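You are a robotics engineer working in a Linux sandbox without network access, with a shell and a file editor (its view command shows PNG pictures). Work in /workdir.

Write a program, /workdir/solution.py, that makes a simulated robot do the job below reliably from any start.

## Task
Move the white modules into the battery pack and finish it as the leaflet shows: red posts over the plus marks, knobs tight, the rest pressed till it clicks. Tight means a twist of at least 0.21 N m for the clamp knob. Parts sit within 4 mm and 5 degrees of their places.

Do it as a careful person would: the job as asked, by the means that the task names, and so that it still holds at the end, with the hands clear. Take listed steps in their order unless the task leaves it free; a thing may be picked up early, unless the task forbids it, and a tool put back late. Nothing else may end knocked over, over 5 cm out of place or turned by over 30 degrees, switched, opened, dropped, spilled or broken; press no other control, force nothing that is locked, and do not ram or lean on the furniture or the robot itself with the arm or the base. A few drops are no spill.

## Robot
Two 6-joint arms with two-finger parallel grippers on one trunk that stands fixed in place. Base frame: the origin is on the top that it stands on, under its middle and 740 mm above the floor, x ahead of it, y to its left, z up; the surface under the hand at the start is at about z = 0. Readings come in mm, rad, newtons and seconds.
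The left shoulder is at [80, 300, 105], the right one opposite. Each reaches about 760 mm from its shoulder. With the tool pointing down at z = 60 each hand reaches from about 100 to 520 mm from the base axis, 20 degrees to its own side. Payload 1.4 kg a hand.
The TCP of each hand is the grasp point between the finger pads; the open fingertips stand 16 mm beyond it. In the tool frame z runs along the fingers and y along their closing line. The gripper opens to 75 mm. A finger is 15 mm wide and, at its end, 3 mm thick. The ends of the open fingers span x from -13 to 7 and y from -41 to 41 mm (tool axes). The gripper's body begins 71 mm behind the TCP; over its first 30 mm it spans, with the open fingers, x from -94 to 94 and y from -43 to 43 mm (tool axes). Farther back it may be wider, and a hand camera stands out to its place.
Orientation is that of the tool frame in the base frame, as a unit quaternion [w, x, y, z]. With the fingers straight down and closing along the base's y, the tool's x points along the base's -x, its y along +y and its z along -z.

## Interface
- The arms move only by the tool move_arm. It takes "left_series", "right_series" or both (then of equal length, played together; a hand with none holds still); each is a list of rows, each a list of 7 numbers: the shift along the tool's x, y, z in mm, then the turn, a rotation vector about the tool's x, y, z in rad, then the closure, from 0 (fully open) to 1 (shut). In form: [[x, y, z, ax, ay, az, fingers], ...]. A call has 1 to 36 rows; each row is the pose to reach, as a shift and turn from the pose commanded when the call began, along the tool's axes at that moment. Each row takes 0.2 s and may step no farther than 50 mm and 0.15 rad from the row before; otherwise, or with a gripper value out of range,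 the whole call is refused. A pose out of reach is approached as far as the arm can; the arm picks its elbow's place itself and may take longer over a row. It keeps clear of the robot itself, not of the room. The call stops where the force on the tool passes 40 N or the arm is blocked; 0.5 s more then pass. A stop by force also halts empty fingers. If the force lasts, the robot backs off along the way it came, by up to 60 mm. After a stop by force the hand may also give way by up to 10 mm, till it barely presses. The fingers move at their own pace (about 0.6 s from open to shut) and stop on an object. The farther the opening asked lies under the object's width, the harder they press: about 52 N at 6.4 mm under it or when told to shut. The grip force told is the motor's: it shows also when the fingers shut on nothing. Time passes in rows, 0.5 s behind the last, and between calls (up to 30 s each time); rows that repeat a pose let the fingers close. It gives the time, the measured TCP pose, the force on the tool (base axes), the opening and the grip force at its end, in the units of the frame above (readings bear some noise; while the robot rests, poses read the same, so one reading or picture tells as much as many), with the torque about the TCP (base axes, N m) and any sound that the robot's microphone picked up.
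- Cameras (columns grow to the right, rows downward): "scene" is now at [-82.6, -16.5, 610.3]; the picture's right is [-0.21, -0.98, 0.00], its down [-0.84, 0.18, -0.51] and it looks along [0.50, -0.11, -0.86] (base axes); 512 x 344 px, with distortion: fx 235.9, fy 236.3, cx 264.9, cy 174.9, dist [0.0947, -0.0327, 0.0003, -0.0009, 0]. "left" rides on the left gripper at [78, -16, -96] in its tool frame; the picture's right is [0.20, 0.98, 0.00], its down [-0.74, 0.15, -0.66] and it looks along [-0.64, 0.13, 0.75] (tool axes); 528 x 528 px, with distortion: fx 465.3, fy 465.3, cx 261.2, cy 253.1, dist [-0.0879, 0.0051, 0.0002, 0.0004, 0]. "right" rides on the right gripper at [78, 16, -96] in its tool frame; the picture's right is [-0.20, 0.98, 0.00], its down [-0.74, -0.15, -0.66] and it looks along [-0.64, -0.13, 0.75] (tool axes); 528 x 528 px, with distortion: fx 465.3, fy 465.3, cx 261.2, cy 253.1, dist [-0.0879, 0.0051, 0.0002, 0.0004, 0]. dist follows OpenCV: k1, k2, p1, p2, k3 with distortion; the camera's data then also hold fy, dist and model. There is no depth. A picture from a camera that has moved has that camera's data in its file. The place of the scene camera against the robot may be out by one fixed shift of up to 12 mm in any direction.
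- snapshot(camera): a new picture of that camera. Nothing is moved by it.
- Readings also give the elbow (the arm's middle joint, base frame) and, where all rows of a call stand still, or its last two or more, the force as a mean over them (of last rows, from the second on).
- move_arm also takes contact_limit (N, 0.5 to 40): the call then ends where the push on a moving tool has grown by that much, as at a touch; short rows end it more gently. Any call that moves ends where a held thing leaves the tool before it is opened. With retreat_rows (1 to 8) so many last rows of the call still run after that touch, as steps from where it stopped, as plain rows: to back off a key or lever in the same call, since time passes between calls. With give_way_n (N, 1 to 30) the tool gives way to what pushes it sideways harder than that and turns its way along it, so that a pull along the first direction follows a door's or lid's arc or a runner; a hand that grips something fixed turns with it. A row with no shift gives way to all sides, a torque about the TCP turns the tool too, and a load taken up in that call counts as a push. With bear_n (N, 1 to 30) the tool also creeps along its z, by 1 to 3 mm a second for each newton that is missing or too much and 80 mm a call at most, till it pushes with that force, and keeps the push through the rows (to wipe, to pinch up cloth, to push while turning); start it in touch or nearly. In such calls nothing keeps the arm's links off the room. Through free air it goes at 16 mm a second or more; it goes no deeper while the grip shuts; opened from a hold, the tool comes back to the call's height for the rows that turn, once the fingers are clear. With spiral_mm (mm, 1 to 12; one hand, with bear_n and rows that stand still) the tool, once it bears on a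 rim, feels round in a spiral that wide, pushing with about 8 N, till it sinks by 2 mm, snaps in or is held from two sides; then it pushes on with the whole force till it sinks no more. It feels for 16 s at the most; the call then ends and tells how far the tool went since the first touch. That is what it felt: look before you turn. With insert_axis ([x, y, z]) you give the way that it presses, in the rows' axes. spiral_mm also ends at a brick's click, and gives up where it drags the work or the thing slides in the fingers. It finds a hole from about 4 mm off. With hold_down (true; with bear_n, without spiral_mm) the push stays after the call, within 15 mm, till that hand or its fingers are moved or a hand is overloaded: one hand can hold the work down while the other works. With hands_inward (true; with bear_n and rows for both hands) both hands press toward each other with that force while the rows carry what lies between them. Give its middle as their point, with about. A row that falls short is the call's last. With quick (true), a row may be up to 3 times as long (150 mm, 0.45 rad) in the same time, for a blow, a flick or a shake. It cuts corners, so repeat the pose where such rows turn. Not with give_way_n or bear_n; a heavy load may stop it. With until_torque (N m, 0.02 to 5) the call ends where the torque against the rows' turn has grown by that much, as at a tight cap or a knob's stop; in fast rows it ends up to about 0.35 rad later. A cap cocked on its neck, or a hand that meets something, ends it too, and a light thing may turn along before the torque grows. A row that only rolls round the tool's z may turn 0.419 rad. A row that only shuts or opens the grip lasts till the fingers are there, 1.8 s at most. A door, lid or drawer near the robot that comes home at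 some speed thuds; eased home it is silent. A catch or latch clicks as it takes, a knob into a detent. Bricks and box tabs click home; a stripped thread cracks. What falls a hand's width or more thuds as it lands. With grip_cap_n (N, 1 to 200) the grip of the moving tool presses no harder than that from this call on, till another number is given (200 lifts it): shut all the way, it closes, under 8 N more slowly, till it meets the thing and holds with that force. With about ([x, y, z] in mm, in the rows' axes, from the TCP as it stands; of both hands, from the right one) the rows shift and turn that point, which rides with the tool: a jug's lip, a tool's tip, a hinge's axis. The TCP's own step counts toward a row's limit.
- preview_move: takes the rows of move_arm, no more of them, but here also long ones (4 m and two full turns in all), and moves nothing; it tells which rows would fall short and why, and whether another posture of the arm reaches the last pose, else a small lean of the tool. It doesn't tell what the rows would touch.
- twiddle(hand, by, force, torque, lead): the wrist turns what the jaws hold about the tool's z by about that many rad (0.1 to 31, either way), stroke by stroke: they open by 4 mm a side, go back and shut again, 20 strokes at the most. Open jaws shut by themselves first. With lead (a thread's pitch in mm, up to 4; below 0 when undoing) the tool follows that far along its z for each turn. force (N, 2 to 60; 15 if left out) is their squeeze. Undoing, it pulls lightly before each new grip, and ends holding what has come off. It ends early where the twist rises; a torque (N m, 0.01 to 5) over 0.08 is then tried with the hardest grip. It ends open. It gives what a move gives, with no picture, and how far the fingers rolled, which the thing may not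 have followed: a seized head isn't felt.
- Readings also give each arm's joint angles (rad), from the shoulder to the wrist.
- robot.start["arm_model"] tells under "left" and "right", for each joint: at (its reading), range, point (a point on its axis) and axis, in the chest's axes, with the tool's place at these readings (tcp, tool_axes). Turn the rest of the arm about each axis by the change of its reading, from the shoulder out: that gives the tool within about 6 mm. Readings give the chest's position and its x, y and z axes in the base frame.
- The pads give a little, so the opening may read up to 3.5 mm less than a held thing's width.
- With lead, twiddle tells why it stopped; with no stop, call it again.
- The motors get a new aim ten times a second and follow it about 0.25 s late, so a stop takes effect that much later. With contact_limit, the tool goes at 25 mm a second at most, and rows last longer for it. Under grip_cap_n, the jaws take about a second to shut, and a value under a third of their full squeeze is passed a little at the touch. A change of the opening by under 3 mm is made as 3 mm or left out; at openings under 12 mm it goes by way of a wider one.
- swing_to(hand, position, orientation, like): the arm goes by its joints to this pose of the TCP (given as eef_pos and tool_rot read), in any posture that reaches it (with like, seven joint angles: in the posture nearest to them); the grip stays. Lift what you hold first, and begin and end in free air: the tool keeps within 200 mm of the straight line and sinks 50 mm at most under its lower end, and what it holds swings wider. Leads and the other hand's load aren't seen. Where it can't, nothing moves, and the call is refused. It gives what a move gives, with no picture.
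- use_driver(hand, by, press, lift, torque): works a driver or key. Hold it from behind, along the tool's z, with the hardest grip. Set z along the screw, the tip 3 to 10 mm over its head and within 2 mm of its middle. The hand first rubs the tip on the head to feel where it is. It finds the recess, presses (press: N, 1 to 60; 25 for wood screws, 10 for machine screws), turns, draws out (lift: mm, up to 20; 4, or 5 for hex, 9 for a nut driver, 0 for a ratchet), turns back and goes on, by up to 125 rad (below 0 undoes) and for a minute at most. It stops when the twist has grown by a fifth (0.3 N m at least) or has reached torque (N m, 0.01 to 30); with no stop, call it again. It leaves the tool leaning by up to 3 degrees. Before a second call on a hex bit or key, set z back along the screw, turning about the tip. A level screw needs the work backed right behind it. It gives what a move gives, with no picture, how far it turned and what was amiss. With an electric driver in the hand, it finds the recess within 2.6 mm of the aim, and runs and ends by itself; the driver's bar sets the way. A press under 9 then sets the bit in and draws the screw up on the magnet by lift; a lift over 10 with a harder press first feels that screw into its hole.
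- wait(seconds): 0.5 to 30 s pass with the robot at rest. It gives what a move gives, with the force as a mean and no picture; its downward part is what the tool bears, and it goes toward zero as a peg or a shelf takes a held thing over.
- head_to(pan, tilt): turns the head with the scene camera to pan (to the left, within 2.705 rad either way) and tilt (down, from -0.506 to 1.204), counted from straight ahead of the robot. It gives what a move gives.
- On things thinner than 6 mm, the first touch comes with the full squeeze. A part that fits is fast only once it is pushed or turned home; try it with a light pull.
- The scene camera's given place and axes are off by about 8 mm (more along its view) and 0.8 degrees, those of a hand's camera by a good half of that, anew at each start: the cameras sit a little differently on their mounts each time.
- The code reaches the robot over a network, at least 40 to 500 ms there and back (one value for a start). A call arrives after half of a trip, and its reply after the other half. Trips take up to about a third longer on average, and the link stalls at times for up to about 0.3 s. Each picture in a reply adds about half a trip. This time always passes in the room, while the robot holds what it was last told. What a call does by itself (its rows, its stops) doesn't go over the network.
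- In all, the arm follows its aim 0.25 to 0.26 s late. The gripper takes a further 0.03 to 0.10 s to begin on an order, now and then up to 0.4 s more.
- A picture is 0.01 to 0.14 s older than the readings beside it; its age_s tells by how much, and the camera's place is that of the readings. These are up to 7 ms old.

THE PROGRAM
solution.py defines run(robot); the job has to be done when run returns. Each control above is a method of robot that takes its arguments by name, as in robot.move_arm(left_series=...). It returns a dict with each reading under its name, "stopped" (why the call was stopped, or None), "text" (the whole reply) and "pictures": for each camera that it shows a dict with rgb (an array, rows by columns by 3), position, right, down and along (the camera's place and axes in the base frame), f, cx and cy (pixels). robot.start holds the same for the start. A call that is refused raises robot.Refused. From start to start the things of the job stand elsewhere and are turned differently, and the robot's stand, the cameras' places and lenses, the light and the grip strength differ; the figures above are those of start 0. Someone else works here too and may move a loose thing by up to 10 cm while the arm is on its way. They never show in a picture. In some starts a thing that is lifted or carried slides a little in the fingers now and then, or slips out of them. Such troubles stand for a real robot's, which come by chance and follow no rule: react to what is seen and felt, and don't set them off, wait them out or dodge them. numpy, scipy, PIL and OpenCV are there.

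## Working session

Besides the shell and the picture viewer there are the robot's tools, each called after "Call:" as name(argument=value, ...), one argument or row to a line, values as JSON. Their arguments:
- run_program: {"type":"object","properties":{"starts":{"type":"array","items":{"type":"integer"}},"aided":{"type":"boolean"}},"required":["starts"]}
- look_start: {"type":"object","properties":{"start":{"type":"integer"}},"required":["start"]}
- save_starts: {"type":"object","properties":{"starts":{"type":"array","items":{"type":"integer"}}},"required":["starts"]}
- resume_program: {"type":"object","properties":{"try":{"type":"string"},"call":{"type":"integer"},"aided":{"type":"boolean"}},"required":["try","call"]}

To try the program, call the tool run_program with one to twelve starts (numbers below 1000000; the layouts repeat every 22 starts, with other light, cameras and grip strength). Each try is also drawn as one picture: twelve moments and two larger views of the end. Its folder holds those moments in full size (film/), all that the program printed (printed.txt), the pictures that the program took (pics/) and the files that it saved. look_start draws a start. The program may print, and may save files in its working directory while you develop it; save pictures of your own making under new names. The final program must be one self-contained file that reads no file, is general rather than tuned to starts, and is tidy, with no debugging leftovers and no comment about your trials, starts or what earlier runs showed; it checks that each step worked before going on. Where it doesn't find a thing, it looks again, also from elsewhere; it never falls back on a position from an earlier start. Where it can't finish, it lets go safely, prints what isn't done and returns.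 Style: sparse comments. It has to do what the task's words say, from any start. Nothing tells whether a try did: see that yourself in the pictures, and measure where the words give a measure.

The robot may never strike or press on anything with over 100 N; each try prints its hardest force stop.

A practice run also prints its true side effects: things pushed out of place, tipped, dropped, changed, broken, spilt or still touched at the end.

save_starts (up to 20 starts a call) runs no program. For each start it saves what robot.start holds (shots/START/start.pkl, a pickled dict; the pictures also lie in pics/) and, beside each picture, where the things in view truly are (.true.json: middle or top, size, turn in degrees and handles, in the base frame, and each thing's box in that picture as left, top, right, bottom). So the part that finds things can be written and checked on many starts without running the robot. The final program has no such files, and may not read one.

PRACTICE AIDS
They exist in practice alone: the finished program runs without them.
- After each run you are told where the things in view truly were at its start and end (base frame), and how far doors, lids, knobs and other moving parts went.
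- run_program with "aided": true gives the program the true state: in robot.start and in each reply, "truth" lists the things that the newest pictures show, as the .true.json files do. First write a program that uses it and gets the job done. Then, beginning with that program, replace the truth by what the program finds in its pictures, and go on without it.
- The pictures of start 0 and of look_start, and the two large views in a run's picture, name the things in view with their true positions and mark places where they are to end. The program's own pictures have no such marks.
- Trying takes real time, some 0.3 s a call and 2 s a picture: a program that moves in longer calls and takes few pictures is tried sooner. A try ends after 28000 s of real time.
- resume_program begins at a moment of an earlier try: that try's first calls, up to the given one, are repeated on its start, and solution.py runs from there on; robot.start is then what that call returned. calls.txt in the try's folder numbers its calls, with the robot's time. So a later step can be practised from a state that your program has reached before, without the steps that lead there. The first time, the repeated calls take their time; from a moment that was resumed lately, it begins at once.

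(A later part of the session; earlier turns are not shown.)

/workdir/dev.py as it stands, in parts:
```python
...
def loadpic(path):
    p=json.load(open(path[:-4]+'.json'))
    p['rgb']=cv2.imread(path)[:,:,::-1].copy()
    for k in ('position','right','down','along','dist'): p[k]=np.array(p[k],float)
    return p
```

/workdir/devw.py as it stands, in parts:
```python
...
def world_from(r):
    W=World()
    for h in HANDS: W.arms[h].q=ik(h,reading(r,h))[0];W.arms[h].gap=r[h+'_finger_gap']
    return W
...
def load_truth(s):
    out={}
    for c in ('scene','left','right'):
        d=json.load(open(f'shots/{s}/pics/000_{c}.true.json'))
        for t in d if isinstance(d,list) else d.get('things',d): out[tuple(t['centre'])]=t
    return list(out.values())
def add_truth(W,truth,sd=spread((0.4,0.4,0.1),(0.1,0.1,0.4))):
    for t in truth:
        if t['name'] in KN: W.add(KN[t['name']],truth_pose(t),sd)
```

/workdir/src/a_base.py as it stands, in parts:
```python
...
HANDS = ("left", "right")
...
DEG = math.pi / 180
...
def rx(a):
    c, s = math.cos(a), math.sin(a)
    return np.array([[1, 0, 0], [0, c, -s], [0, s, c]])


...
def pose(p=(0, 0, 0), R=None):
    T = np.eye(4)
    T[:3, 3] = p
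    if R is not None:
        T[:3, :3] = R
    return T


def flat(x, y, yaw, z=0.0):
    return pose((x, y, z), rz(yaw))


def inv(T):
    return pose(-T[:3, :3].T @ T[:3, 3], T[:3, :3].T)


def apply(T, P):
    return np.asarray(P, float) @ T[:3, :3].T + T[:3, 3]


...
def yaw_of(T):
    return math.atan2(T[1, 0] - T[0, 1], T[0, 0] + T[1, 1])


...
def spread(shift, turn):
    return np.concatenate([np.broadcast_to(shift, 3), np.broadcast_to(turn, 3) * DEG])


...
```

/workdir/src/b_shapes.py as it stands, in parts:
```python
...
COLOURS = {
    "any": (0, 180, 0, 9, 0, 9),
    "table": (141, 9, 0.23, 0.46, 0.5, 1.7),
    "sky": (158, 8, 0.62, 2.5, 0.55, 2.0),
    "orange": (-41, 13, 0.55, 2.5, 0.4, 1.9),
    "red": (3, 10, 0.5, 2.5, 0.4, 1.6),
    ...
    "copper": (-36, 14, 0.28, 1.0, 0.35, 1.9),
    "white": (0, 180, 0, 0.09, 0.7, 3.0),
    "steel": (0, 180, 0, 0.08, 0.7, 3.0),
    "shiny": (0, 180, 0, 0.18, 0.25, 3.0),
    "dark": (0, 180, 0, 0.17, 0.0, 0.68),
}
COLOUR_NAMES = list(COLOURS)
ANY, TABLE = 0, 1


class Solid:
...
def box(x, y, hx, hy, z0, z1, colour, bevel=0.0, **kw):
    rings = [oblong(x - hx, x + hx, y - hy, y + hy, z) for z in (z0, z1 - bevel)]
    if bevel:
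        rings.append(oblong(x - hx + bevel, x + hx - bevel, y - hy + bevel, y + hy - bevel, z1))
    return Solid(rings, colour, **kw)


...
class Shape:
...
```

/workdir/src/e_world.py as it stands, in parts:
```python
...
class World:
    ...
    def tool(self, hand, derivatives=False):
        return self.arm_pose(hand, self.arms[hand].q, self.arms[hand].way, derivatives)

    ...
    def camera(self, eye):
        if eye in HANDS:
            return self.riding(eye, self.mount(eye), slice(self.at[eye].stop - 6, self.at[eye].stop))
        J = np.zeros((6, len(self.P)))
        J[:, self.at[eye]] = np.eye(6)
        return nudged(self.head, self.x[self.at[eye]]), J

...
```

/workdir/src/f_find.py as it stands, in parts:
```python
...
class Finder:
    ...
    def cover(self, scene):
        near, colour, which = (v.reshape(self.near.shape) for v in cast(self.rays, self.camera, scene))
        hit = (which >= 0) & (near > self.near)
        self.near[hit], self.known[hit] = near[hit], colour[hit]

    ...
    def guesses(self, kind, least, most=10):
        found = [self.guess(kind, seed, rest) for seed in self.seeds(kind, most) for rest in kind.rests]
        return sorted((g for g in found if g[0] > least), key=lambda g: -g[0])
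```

View /workdir/v/m.png

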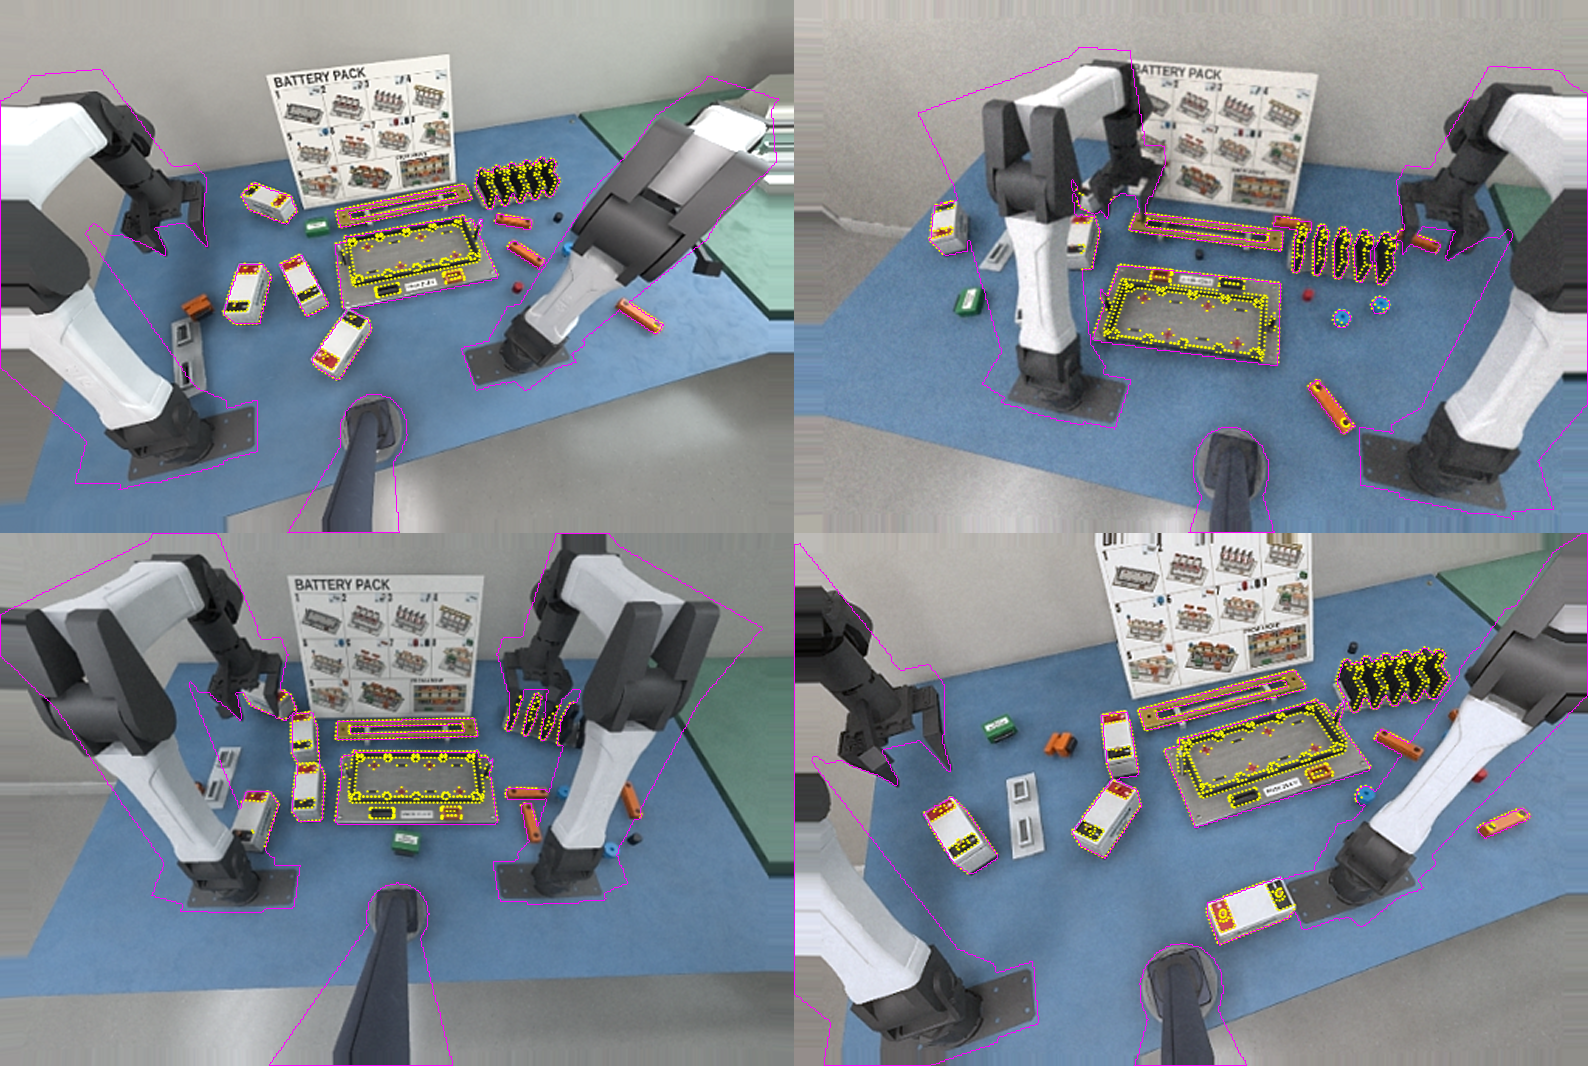

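```bash
cd /workdir && python - <<'E'
s=open('src/b_shapes.py').read()
s=s.replace('"white": (0, 180, 0, 0.09, 0.7, 3.0)','"white": (0, 180, 0, 0.09, 0.65, 3.0)').replace('"steel": (0, 180, 0, 0.08, 0.7, 3.0)','"steel": (0, 180, 0, 0.08, 0.65, 3.0)').replace('0.17, 0.0, 0.68)','0.17, 0.0, 0.75)')
s=s.replace("ANY, TABLE = 0, 1\n",'ANY, TABLE = 0, 1\nSHADE = np.array([{"dark": -1, "white": 1, "steel": 1}.get(name, 0) for name in COLOURS])\n')
open('src/b_shapes.py','w').write(s)
s=open('src/d_view.py').read()
s=s.replace('''        floor = (2.5''','''        rising = np.sign(rgb[:, 8:-4].sum(2) - rgb[:, 4:-8].sum(2))
        score[rising * (SHADE[self.right] - SHADE[self.left])[:, None] == -2] = 0
        floor = (2.5''')
open('src/d_view.py','w').write(s)
s=open('src/c_models.py').read()
a=s.index('LINKS =');b=s.index('TRUNK =')
s=s[:a]+'''LINKS = [Shape([box(x, 0, hx, hy, z0, z1, "any", edges=False) for x, hx, hy, z0, z1 in boxes]) for boxes in (
    [(5, 46, 44, -105, 35)], [(0, 32, 38, -30, 295)], [(-25, 58, 40, -36, 110), (-55, 34, 34, 110, 278)], [(0, 38, 38, -30, 105)],
    [(0, 36, 36, -30, 30)], [(0, 36, 36, 0, 70)])]
'''+s[b:]
s=s.replace("box(60, y, 42, 104, 0, 5","box(60, y, 40, 104, 0, 5").replace("box(60, y, 45, 45, 0, 150","box(60, y, 40, 40, 0, 135")
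open('src/c_models.py','w').write(s)
E
cat > t15.py <<'E'
exec(open('devw.py').read())
from scipy.optimize import least_squares
for s,pix in ((8,[(302,185),(477,185),(288,42),(484,42)]),(1,[(303,208),(452,181),(267,76),(449,55)])):
    d=pickle.load(open(f'shots/{s}/start.pkl','rb'));W=world_from(d);add_truth(W,load_truth(s))
    v=View(d['pictures']['scene']);W.aim('scene',v)
    for t in W.things: W.fit('scene',v,t,least=0.3)
    C=W.camera('scene')[0];uv=(np.array(pix)+0.5)/1.55-0.5
    def f(x):
        T=flat(*x[:3])@pose(R=rx(x[3]));return (v.project(apply(inv(C)@T,[(-x[4],0,0),(x[4],0,0),(-x[4],x[5],0),(x[4],x[5],0)]))-uv).ravel()
    r=least_squares(f,[600,0,-1.57,1.3,200,270]);print(r.x,r.fun,W.all(FRAME)[0].T[:3,3],yaw_of(W.all(FRAME)[0].T))
D='runs/004_start0/pics/';d=pickle.load(open('shots/0/start.pkl','rb'));W=world_from(d);add_truth(W,load_truth(0))
W.add(KNOB,flat(306,-609,11*DEG),spread((.4,.4,.1),(.1,.1,.4))) if len(W.all(KNOB))<2 else 0
TB={h:table_colour(d['pictures'][h]['rgb'])[0] for h in HANDS}
for h in HANDS:
    v=View(d['pictures'][h]);W.aim(h,v);print(W.fit(h,v,None))
v=View(d['pictures']['scene']);W.aim('scene',v)
for t in W.things: W.fit('scene',v,t,least=0.3)
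F=Finder(W,'scene',v)
for kind in (MONITOR,PLUG,STAND,RED_CAP):
    G=[g for g in F.guesses(kind,0.1) if g[1][0,3]<500];t=W.add(kind,G[0][1]);print(kind.name,G[0][0],W.fit('scene',v,t,spread(4,3),least=0.2),t.T[:3,3]);F.cover([(t.shape,t.T)])
sp=W.all(SPACER);W.add(RACK,pose(sp[2].T[:3,3]*(1,1,0),sp[2].T[:3,:3]),spread((2,2,.1),(.1,.1,1)))
fr=W.all(FRAME)[0];W.add(REST,pose(fr.T[:3,3]*(1,1,0),fr.T[:3,:3]),spread((2,2,.1),(.1,.1,1)))
fs=sorted(f for f in glob.glob(D+'*.png') if 'scene' not in f and '000' not in f)
fs=[f for f in fs if 44<=int(f[-13:].split('_')[-2][-3:])<=66 or '107' in f]+fs
obs=[]
for i,f in enumerate(fs):
    h=f.split('_')[-1][:-4];v=View(loadpic(f),TB[h]);W.aim(h,v);out=[]
    for t in W.things:
        if t.kind in(RACK,REST,STAND,PLUG): continue
        q=W.fit(h,v,t,least=0.35)
        if q: out.append('%s %.2f/%d'%(t.kind.name[-4:],q,W.last_fit['surprise']))
    if '033' in f:
        G=Finder(W,h,v).guesses(BLACK_CAP,0.1);print([g[0] for g in G]);t=W.add(BLACK_CAP,G[0][1]);print(W.fit(h,v,t,spread(3,1)))
    if i>9: obs.append((f,h,W.camera(h)[0],W.tool(h)));print(f[-13:-4],*out)
pickle.dump((obs,[(t.kind.name,t.T) for t in W.things],TB),open('session.pkl','wb'))
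E
python t15.py
```

```text
[498.45  14.42  -1.58   0.77 232.74 326.79] [-0.01  0.34 -0.01 -0.34  0.01 -0.41  0.01  0.42] [445.08 -27.02  14.  ] -1.5526942303454863
[ 567.76 -131.35   -1.57    1.11  207.71  297.26] [ 0.75 -0.52  0.43  0.29 -0.69 -0.09 -0.28  0.32] [ 496.05 -179.99   14.  ] -1.5357537983123792
0.7608769382756191
0.7566342449111385
cell monitor 0.5309502482414246 0.56790024546628 [286.94 287.24  11.  ]
service plug 0.6518025398254395 0.7062490054692523 [411.77 378.02  13.  ]
plug stand 0.5257278680801392 0.5569361771626802 [357.67 286.42   0.  ]Traceback (most recent call last):
  File "/workdir/t15.py", line 20, in <module>
    G=[g for g in F.guesses(kind,0.1) if g[1][0,3]<500];t=W.add(kind,G[0][1]);print(kind.name,G[0][0],W.fit('scene',v,t,spread(4,3),least=0.2),t.T[:3,3]);F.cover([(t.shape,t.T)])
                                                                     ~^^^
IndexError: list index out of range
```

```bash
cd /workdir; ls; wc -l src/*.py
```

```text
colours.pkl
crop.py
dev.py
devw.py
fitgeo.py
kin.pkl
kin0.py
mont.py
mounts.pkl
parts0.py
pics
plot.py
runs
shots
solution.py
src
start0
t1.py
t10.py
t11.py
t12.py
t13.py
t14.py
t15.py
t2.py
t3.py
t4.py
t5.py
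t6.py
t7.py
t8.py
t9.py
v
  196 src/a_base.py
  137 src/b_shapes.py
  139 src/c_models.py
  188 src/d_view.py
  237 src/e_world.py
   99 src/f_find.py
   85 src/x_explore.py
   12 src/x_run.py
 1093 total
```

```bash
cd /workdir; cat src/a_base.py src/b_shapes.py
```

```text
import functools
import math
import numpy as np
import cv2
from scipy.spatial import ConvexHull
from scipy.spatial.transform import Rotation

HANDS = ("left", "right")
SIDE = {"left": 1.0, "right": -1.0}
DEG = math.pi / 180


def rot(v):
    return cv2.Rodrigues(np.asarray(v, float).reshape(3, 1))[0]


def rotvec(R):
    return Rotation.from_matrix(R).as_rotvec()


def rx(a):
    c, s = math.cos(a), math.sin(a)
    return np.array([[1, 0, 0], [0, c, -s], [0, s, c]])


def ry(a):
    c, s = math.cos(a), math.sin(a)
    return np.array([[c, 0, s], [0, 1, 0], [-s, 0, c]])


def rz(a):
    c, s = math.cos(a), math.sin(a)
    return np.array([[c, -s, 0], [s, c, 0], [0, 0, 1]])


def pose(p=(0, 0, 0), R=None):
    T = np.eye(4)
    T[:3, 3] = p
    if R is not None:
        T[:3, :3] = R
    return T


def flat(x, y, yaw, z=0.0):
    return pose((x, y, z), rz(yaw))


def inv(T):
    return pose(-T[:3, :3].T @ T[:3, 3], T[:3, :3].T)


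def apply(T, P):
    return np.asarray(P, float) @ T[:3, :3].T + T[:3, 3]


def shifted(T, d):
    return pose(T[:3, 3] + d, T[:3, :3])


def yaw_of(T):
    return math.atan2(T[1, 0] - T[0, 1], T[0, 0] + T[1, 1])


def wrap(a, period=2 * math.pi):
    return (a + period / 2) % period - period / 2


def unit(v):
    v = np.asarray(v, float)
    return v / (np.linalg.norm(v) + 1e-12)


def angle_between(A, B):
    return math.acos(min(1.0, max(-1.0, (np.trace(A[:3, :3].T @ B[:3, :3]) - 1) / 2)))


def blend(A, B, s):
    return pose(A[:3, 3] + s * (B[:3, 3] - A[:3, 3]), A[:3, :3] @ rot(s * rotvec(A[:3, :3].T @ B[:3, :3])))


def cross_matrix(v):
    return np.array([[0, -v[2], v[1]], [v[2], 0, -v[0]], [-v[1], v[0], 0]])


def nudged(T, d):
    """T shifted by d[:3] and turned about its own origin by d[3:], both in the outer frame's axes."""
    return pose(T[:3, 3] + d[:3], rot(d[3:]) @ T[:3, :3])


def difference(A, B):
    return np.concatenate([A[:3, 3] - B[:3, 3], rotvec(A[:3, :3] @ B[:3, :3].T)])


def lever(r):
    """Carries a shift and turn over to a point r farther on."""
    M = np.eye(6)
    M[:3, 3:] = -cross_matrix(r)
    return M


def both_turned(R):
    return np.kron(np.eye(2), R[:3, :3])


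def spread(shift, turn):
    return np.concatenate([np.broadcast_to(shift, 3), np.broadcast_to(turn, 3) * DEG])


def from_quat(q):
    return Rotation.from_quat([q[1], q[2], q[3], q[0]]).as_matrix()


def to_quat(R):
    x, y, z, w = Rotation.from_matrix(R).as_quat()
    return [float(w), float(x), float(y), float(z)]


# Arm kinematics. Joints: pan, shoulder, elbow, wrist pitch, wrist yaw, roll; signs as for the right arm.

UPPER, FORE, FORE_BEND, WRIST = 264.0, math.hypot(245, 60), math.atan2(60, 245), 74.0
TOOL = np.array([44.0, 0.0, 166.3])
Q_LOW = np.array([-2.58, -1.535, 0.035, -1.535, -1.535, -2.059])
Q_HIGH = np.array([2.58, 2.059, 3.054, 1.535, 1.535, 2.059])
LINK_MASSES = ((1, (0, 0, 132), 1.47), (2, (-54, 0, 121), 0.98), (3, (-40, 0, 55), 0.47), (4, (0, 0, 35), 0.4),
               (5, (5, 0, 85), 0.65))


def arm_foot(hand):
    return np.array([60.0, 300.0 * SIDE[hand], 0.0])


def joints_of(hand, read):
    s = -SIDE[hand]
    return np.array([s * read[0], read[1], read[3], read[4], s * (read[5] - math.pi / 2), s * read[6]])


def joints_as_read(hand, q):
    s = -SIDE[hand]
    return [float(v) for v in (s * q[0], q[1], 0, q[2], q[3], s * q[4] + math.pi / 2, s * q[5])]


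def chain(hand, q):
    """The frames of the six joints and of the tool."""
    steps = (pose(arm_foot(hand) + (0, 0, 105), rz(q[0])), pose((20, 0, 0), ry(q[1])), pose((0, 0, UPPER), ry(q[2])),
             pose((-60, 0, 245), ry(q[3])), pose((0, 0, WRIST), rx(q[4])), pose((0, 0, 0), rz(q[5])), pose(TOOL))
    frames, T = [], np.eye(4)
    for step in steps:
        T = T @ step
        frames.append(T)
    return frames


def fk(hand, q):
    return chain(hand, q)[-1]


def jacobian(frames):
    axes = np.array([F[:3, k] for F, k in zip(frames, (2, 1, 1, 1, 0, 2))])
    return np.hstack([np.cross(axes, frames[-1][:3, 3] - np.array([F[:3, 3] for F in frames[:6]])), axes]).T


def torque_of(frames, point, force):
    """The joint torques (N m) of a force on the tool."""
    return jacobian(frames).T @ np.concatenate([force, np.cross(point - frames[-1][:3, 3], force)]) / 1000


def own_weight(frames):
    J, torque = jacobian(frames), np.zeros(6)
    for k, centre, mass in LINK_MASSES:
        r, f = apply(frames[k], centre) - frames[-1][:3, 3], -9.81e-3 * mass
        torque[:k + 1] += f * (J[2] + r[1] * J[3] - r[0] * J[4])[:k + 1]
    return torque


def ik(hand, T):
    """Joint angles for a tool pose, and how far (rad) they stay inside the arm's limits."""
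    R = T[:3, :3]
    w = T[:3, 3] - R @ TOOL - arm_foot(hand)
    pan = math.atan2(w[1], w[0])
    M = rz(-pan) @ R
    pitch = math.atan2(M[0, 2], M[2, 2]) % (2 * math.pi)
    r = math.hypot(w[0], w[1]) - 20 - WRIST * math.sin(pitch)
    h = w[2] - 105 - WRIST * math.cos(pitch)
    c = (r * r + h * h - UPPER ** 2 - FORE ** 2) / (2 * UPPER * FORE)
    bend = math.acos(min(1.0, max(-1.0, c)))
    shoulder = math.atan2(r, h) - math.atan2(FORE * math.sin(bend), UPPER + FORE * math.cos(bend))
    elbow = bend + FORE_BEND
    q = np.array([pan, shoulder, elbow, pitch - shoulder - elbow,
                  -math.asin(min(1.0, max(-1.0, M[1, 2]))), math.atan2(M[1, 0], M[1, 1])])
    stretch = 0.5 * (bend - 0.3) if c < 1 else -0.15 - (c - 1)
    return q, min(float(np.min(q - Q_LOW)), float(np.min(Q_HIGH - q)), stretch)


def down(yaw, lean=0.0):
    """Tool axes for fingers pointing down, the camera behind them looking toward yaw, the tips leaning that way."""
    return rz(yaw) @ ry(math.pi - lean)


# Shapes: unions of convex solids, each lofted through rings of corners.

# name: hue (deg), its half width, least and most saturation, least and most brightness (the table's is 1)
COLOURS = {
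    "any": (0, 180, 0, 9, 0, 9),
    "table": (141, 9, 0.23, 0.46, 0.5, 1.7),
    "sky": (158, 8, 0.62, 2.5, 0.55, 2.0),
    "orange": (-41, 13, 0.55, 2.5, 0.4, 1.9),
    "red": (3, 10, 0.5, 2.5, 0.4, 1.6),
    "green": (-135, 20, 0.38, 2.5, 0.25, 1.4),
    "brass": (-78, 10, 0.38, 1.2, 0.45, 1.9),
    "copper": (-36, 14, 0.28, 1.0, 0.35, 1.9),
    "white": (0, 180, 0, 0.09, 0.65, 3.0),
    "steel": (0, 180, 0, 0.08, 0.65, 3.0),
    "shiny": (0, 180, 0, 0.18, 0.25, 3.0),
    "dark": (0, 180, 0, 0.17, 0.0, 0.75),
}
COLOUR_NAMES = list(COLOURS)
ANY, TABLE = 0, 1
SHADE = np.array([{"dark": -1, "white": 1, "steel": 1}.get(name, 0) for name in COLOURS])


class Solid:
    def __init__(self, rings, colour, rims=True, ribs=True, edges=True, bulk=True):
        """rims, ribs: whether the creases along and across the rings show; bulk: whether things can run into it."""
        rings = np.asarray(rings, float)
        m, n = rings.shape[:2]
        self.corners = rings.reshape(-1, 3)
        self.colour, self.bulk = COLOUR_NAMES.index(colour), bulk
        k = np.arange(n)
        nxt = (k + 1) % n
        sides = np.cross(rings[1:, nxt] - rings[:-1], rings[1:] - rings[:-1, nxt]).reshape(-1, 3)
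        ends = [np.cross(r, r[nxt]).sum(0) for r in (rings[0], rings[-1])]
        normals = np.vstack([sides, ends])
        normals /= np.linalg.norm(normals, axis=1, keepdims=True)
        on = np.vstack([rings[:-1].reshape(-1, 3), rings[0, 0], rings[-1, 0]])
        normals *= np.sign(np.sum(normals * (on - self.corners.mean(0)), axis=1, keepdims=True))
        self.planes = np.column_stack([normals, np.sum(normals * on, axis=1)])
        low, top, rows = (m - 1) * n, (m - 1) * n + 1, []
        thin = np.linalg.norm(rings[-1, 0] - rings[0, 0]) < 0.2
        for j in range(m - 1 if thin else 0, m):
            rows += [(j * n + i, j * n + nxt[i], (j - 1) * n + i if j else low, j * n + i if j < m - 1 else top, rims)
                     for i in k]
        for j in range(0 if thin else m - 1):
            rows += [(j * n + i, (j + 1) * n + i, j * n + (i - 1) % n, j * n + i, ribs) for i in k]
        self.edges = np.array(rows if edges else [], int).reshape(-1, 5)

    def moved(self, T):
        self.corners = apply(T, self.corners)
        normals = self.planes[:, :3] @ T[:3, :3].T
        self.planes = np.column_stack([normals, self.planes[:, 3] + normals @ T[:3, 3]])
        return self


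def oblong(x0, x1, y0, y1, z, cut=0.0):
    if cut:
        return [(x0 + cut, y0, z), (x1 - cut, y0, z), (x1, y0 + cut, z), (x1, y1 - cut, z),
                (x1 - cut, y1, z), (x0 + cut, y1, z), (x0, y1 - cut, z), (x0, y0 + cut, z)]
    return [(x0, y0, z), (x1, y0, z), (x1, y1, z), (x0, y1, z)]


def box(x, y, hx, hy, z0, z1, colour, bevel=0.0, **kw):
    rings = [oblong(x - hx, x + hx, y - hy, y + hy, z) for z in (z0, z1 - bevel)]
    if bevel:
        rings.append(oblong(x - hx + bevel, x + hx - bevel, y - hy + bevel, y + hy - bevel, z1))
    return Solid(rings, colour, **kw)


def pillow(x, y, hx, hy, z0, z1, colour, radius, **kw):
    c = 0.586 * radius
    rings = [oblong(x - hx + i, x + hx - i, y - hy + i, y + hy - i, z, c - 0.586 * i)
             for z, i in ((z0, c), (z0 + c, 0), (z1 - c, 0), (z1, c))]
    return Solid(rings, colour, rims=False, ribs=False, **kw)


def turned(x, y, profile, colour, n=16, **kw):
    a = np.arange(n) * 2 * math.pi / n
    grow = 1.0 if n < 12 else 2 / (1 + math.cos(math.pi / n))
    rings = [np.column_stack([x + grow * r * np.cos(a), y + grow * r * np.sin(a), z + 0 * a]) for r, z in profile]
    return Solid(rings, colour, **{"ribs": False, **kw})


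def mark(x, y, hx, hy, z, colour):
    return box(x, y, hx, hy, z - 0.05, z + 0.05, colour, bulk=False)


def dot(x, y, r, z, colour):
    return turned(x, y, ((r, z - 0.05), (r, z + 0.05)), colour, bulk=False)


def socket(x, y, hx, hy, wall, z0, z1, colour, bevel=1.5):
    walls = []
    for s in (-1, 1):
        for outer, inner in (((x + s * hx, y, 0, hy), (-s * wall, 0)), ((x, y + s * hy, hx, 0), (0, -s * wall))):
            cx, cy, ax, ay = outer
            rings = []
            for z, part in ((z0, 1.0), (z1 - bevel, 1.0), (z1, 1 - bevel / wall)):
                xs = sorted((cx - ax, cx + ax + part * inner[0]))
                ys = sorted((cy - ay, cy + ay + part * inner[1]))
                rings.append(oblong(*xs, *ys, z))
            walls.append(Solid(rings, colour))
    return walls


class Shape:
    def __init__(self, solids):
        self.solids = solids
        corner_at = np.cumsum([0] + [len(s.corners) for s in solids])
        face_at = np.cumsum([0] + [len(s.planes) for s in solids])
        self.corners = np.vstack([s.corners for s in solids])
        self.planes = np.vstack([s.planes for s in solids])
        self.solid_of_face = np.repeat(np.arange(len(solids)), np.diff(face_at))
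        self.edges = np.vstack([s.edges + (c, c, f, f, 0) for s, c, f in zip(solids, corner_at, face_at)])
        self.colours = np.array([s.colour for s in solids])
        self.low, self.high = self.corners.min(0), self.corners.max(0)
        self.middle = (self.low + self.high) / 2
        self.radius = float(np.linalg.norm(self.corners - self.middle, axis=1).max())
        self.hull = self.corners[ConvexHull(self.corners).vertices]

    def cast(self, eye, rays):
        """For rays from eye (shape's frame): the inverse depth of the first hit, 0 for a miss, and its solid."""
        den = self.planes[:, 3] - self.planes[:, :3] @ eye
        den[np.abs(den) < 1e-3] = 1e-3
        slopes = (self.planes[:, :3] / den[:, None]).astype(np.float32)
        rays = rays.astype(np.float32)
        front = den < 0
        ids, first = np.unique(self.solid_of_face[front], return_index=True)
        back = ~front & np.isin(self.solid_of_face, ids)
        if not len(ids):
            return np.zeros(len(rays)), np.zeros(len(rays), int)
        enter = np.minimum.reduceat(slopes[front] @ rays.T, first)
        leave = np.maximum.reduceat(slopes[back] @ rays.T, np.unique(self.solid_of_face[back], return_index=True)[1])
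        enter[enter < np.maximum(leave, 0)] = 0
        best = enter.argmax(0)
        return enter[best, np.arange(len(rays))], ids[best]
```

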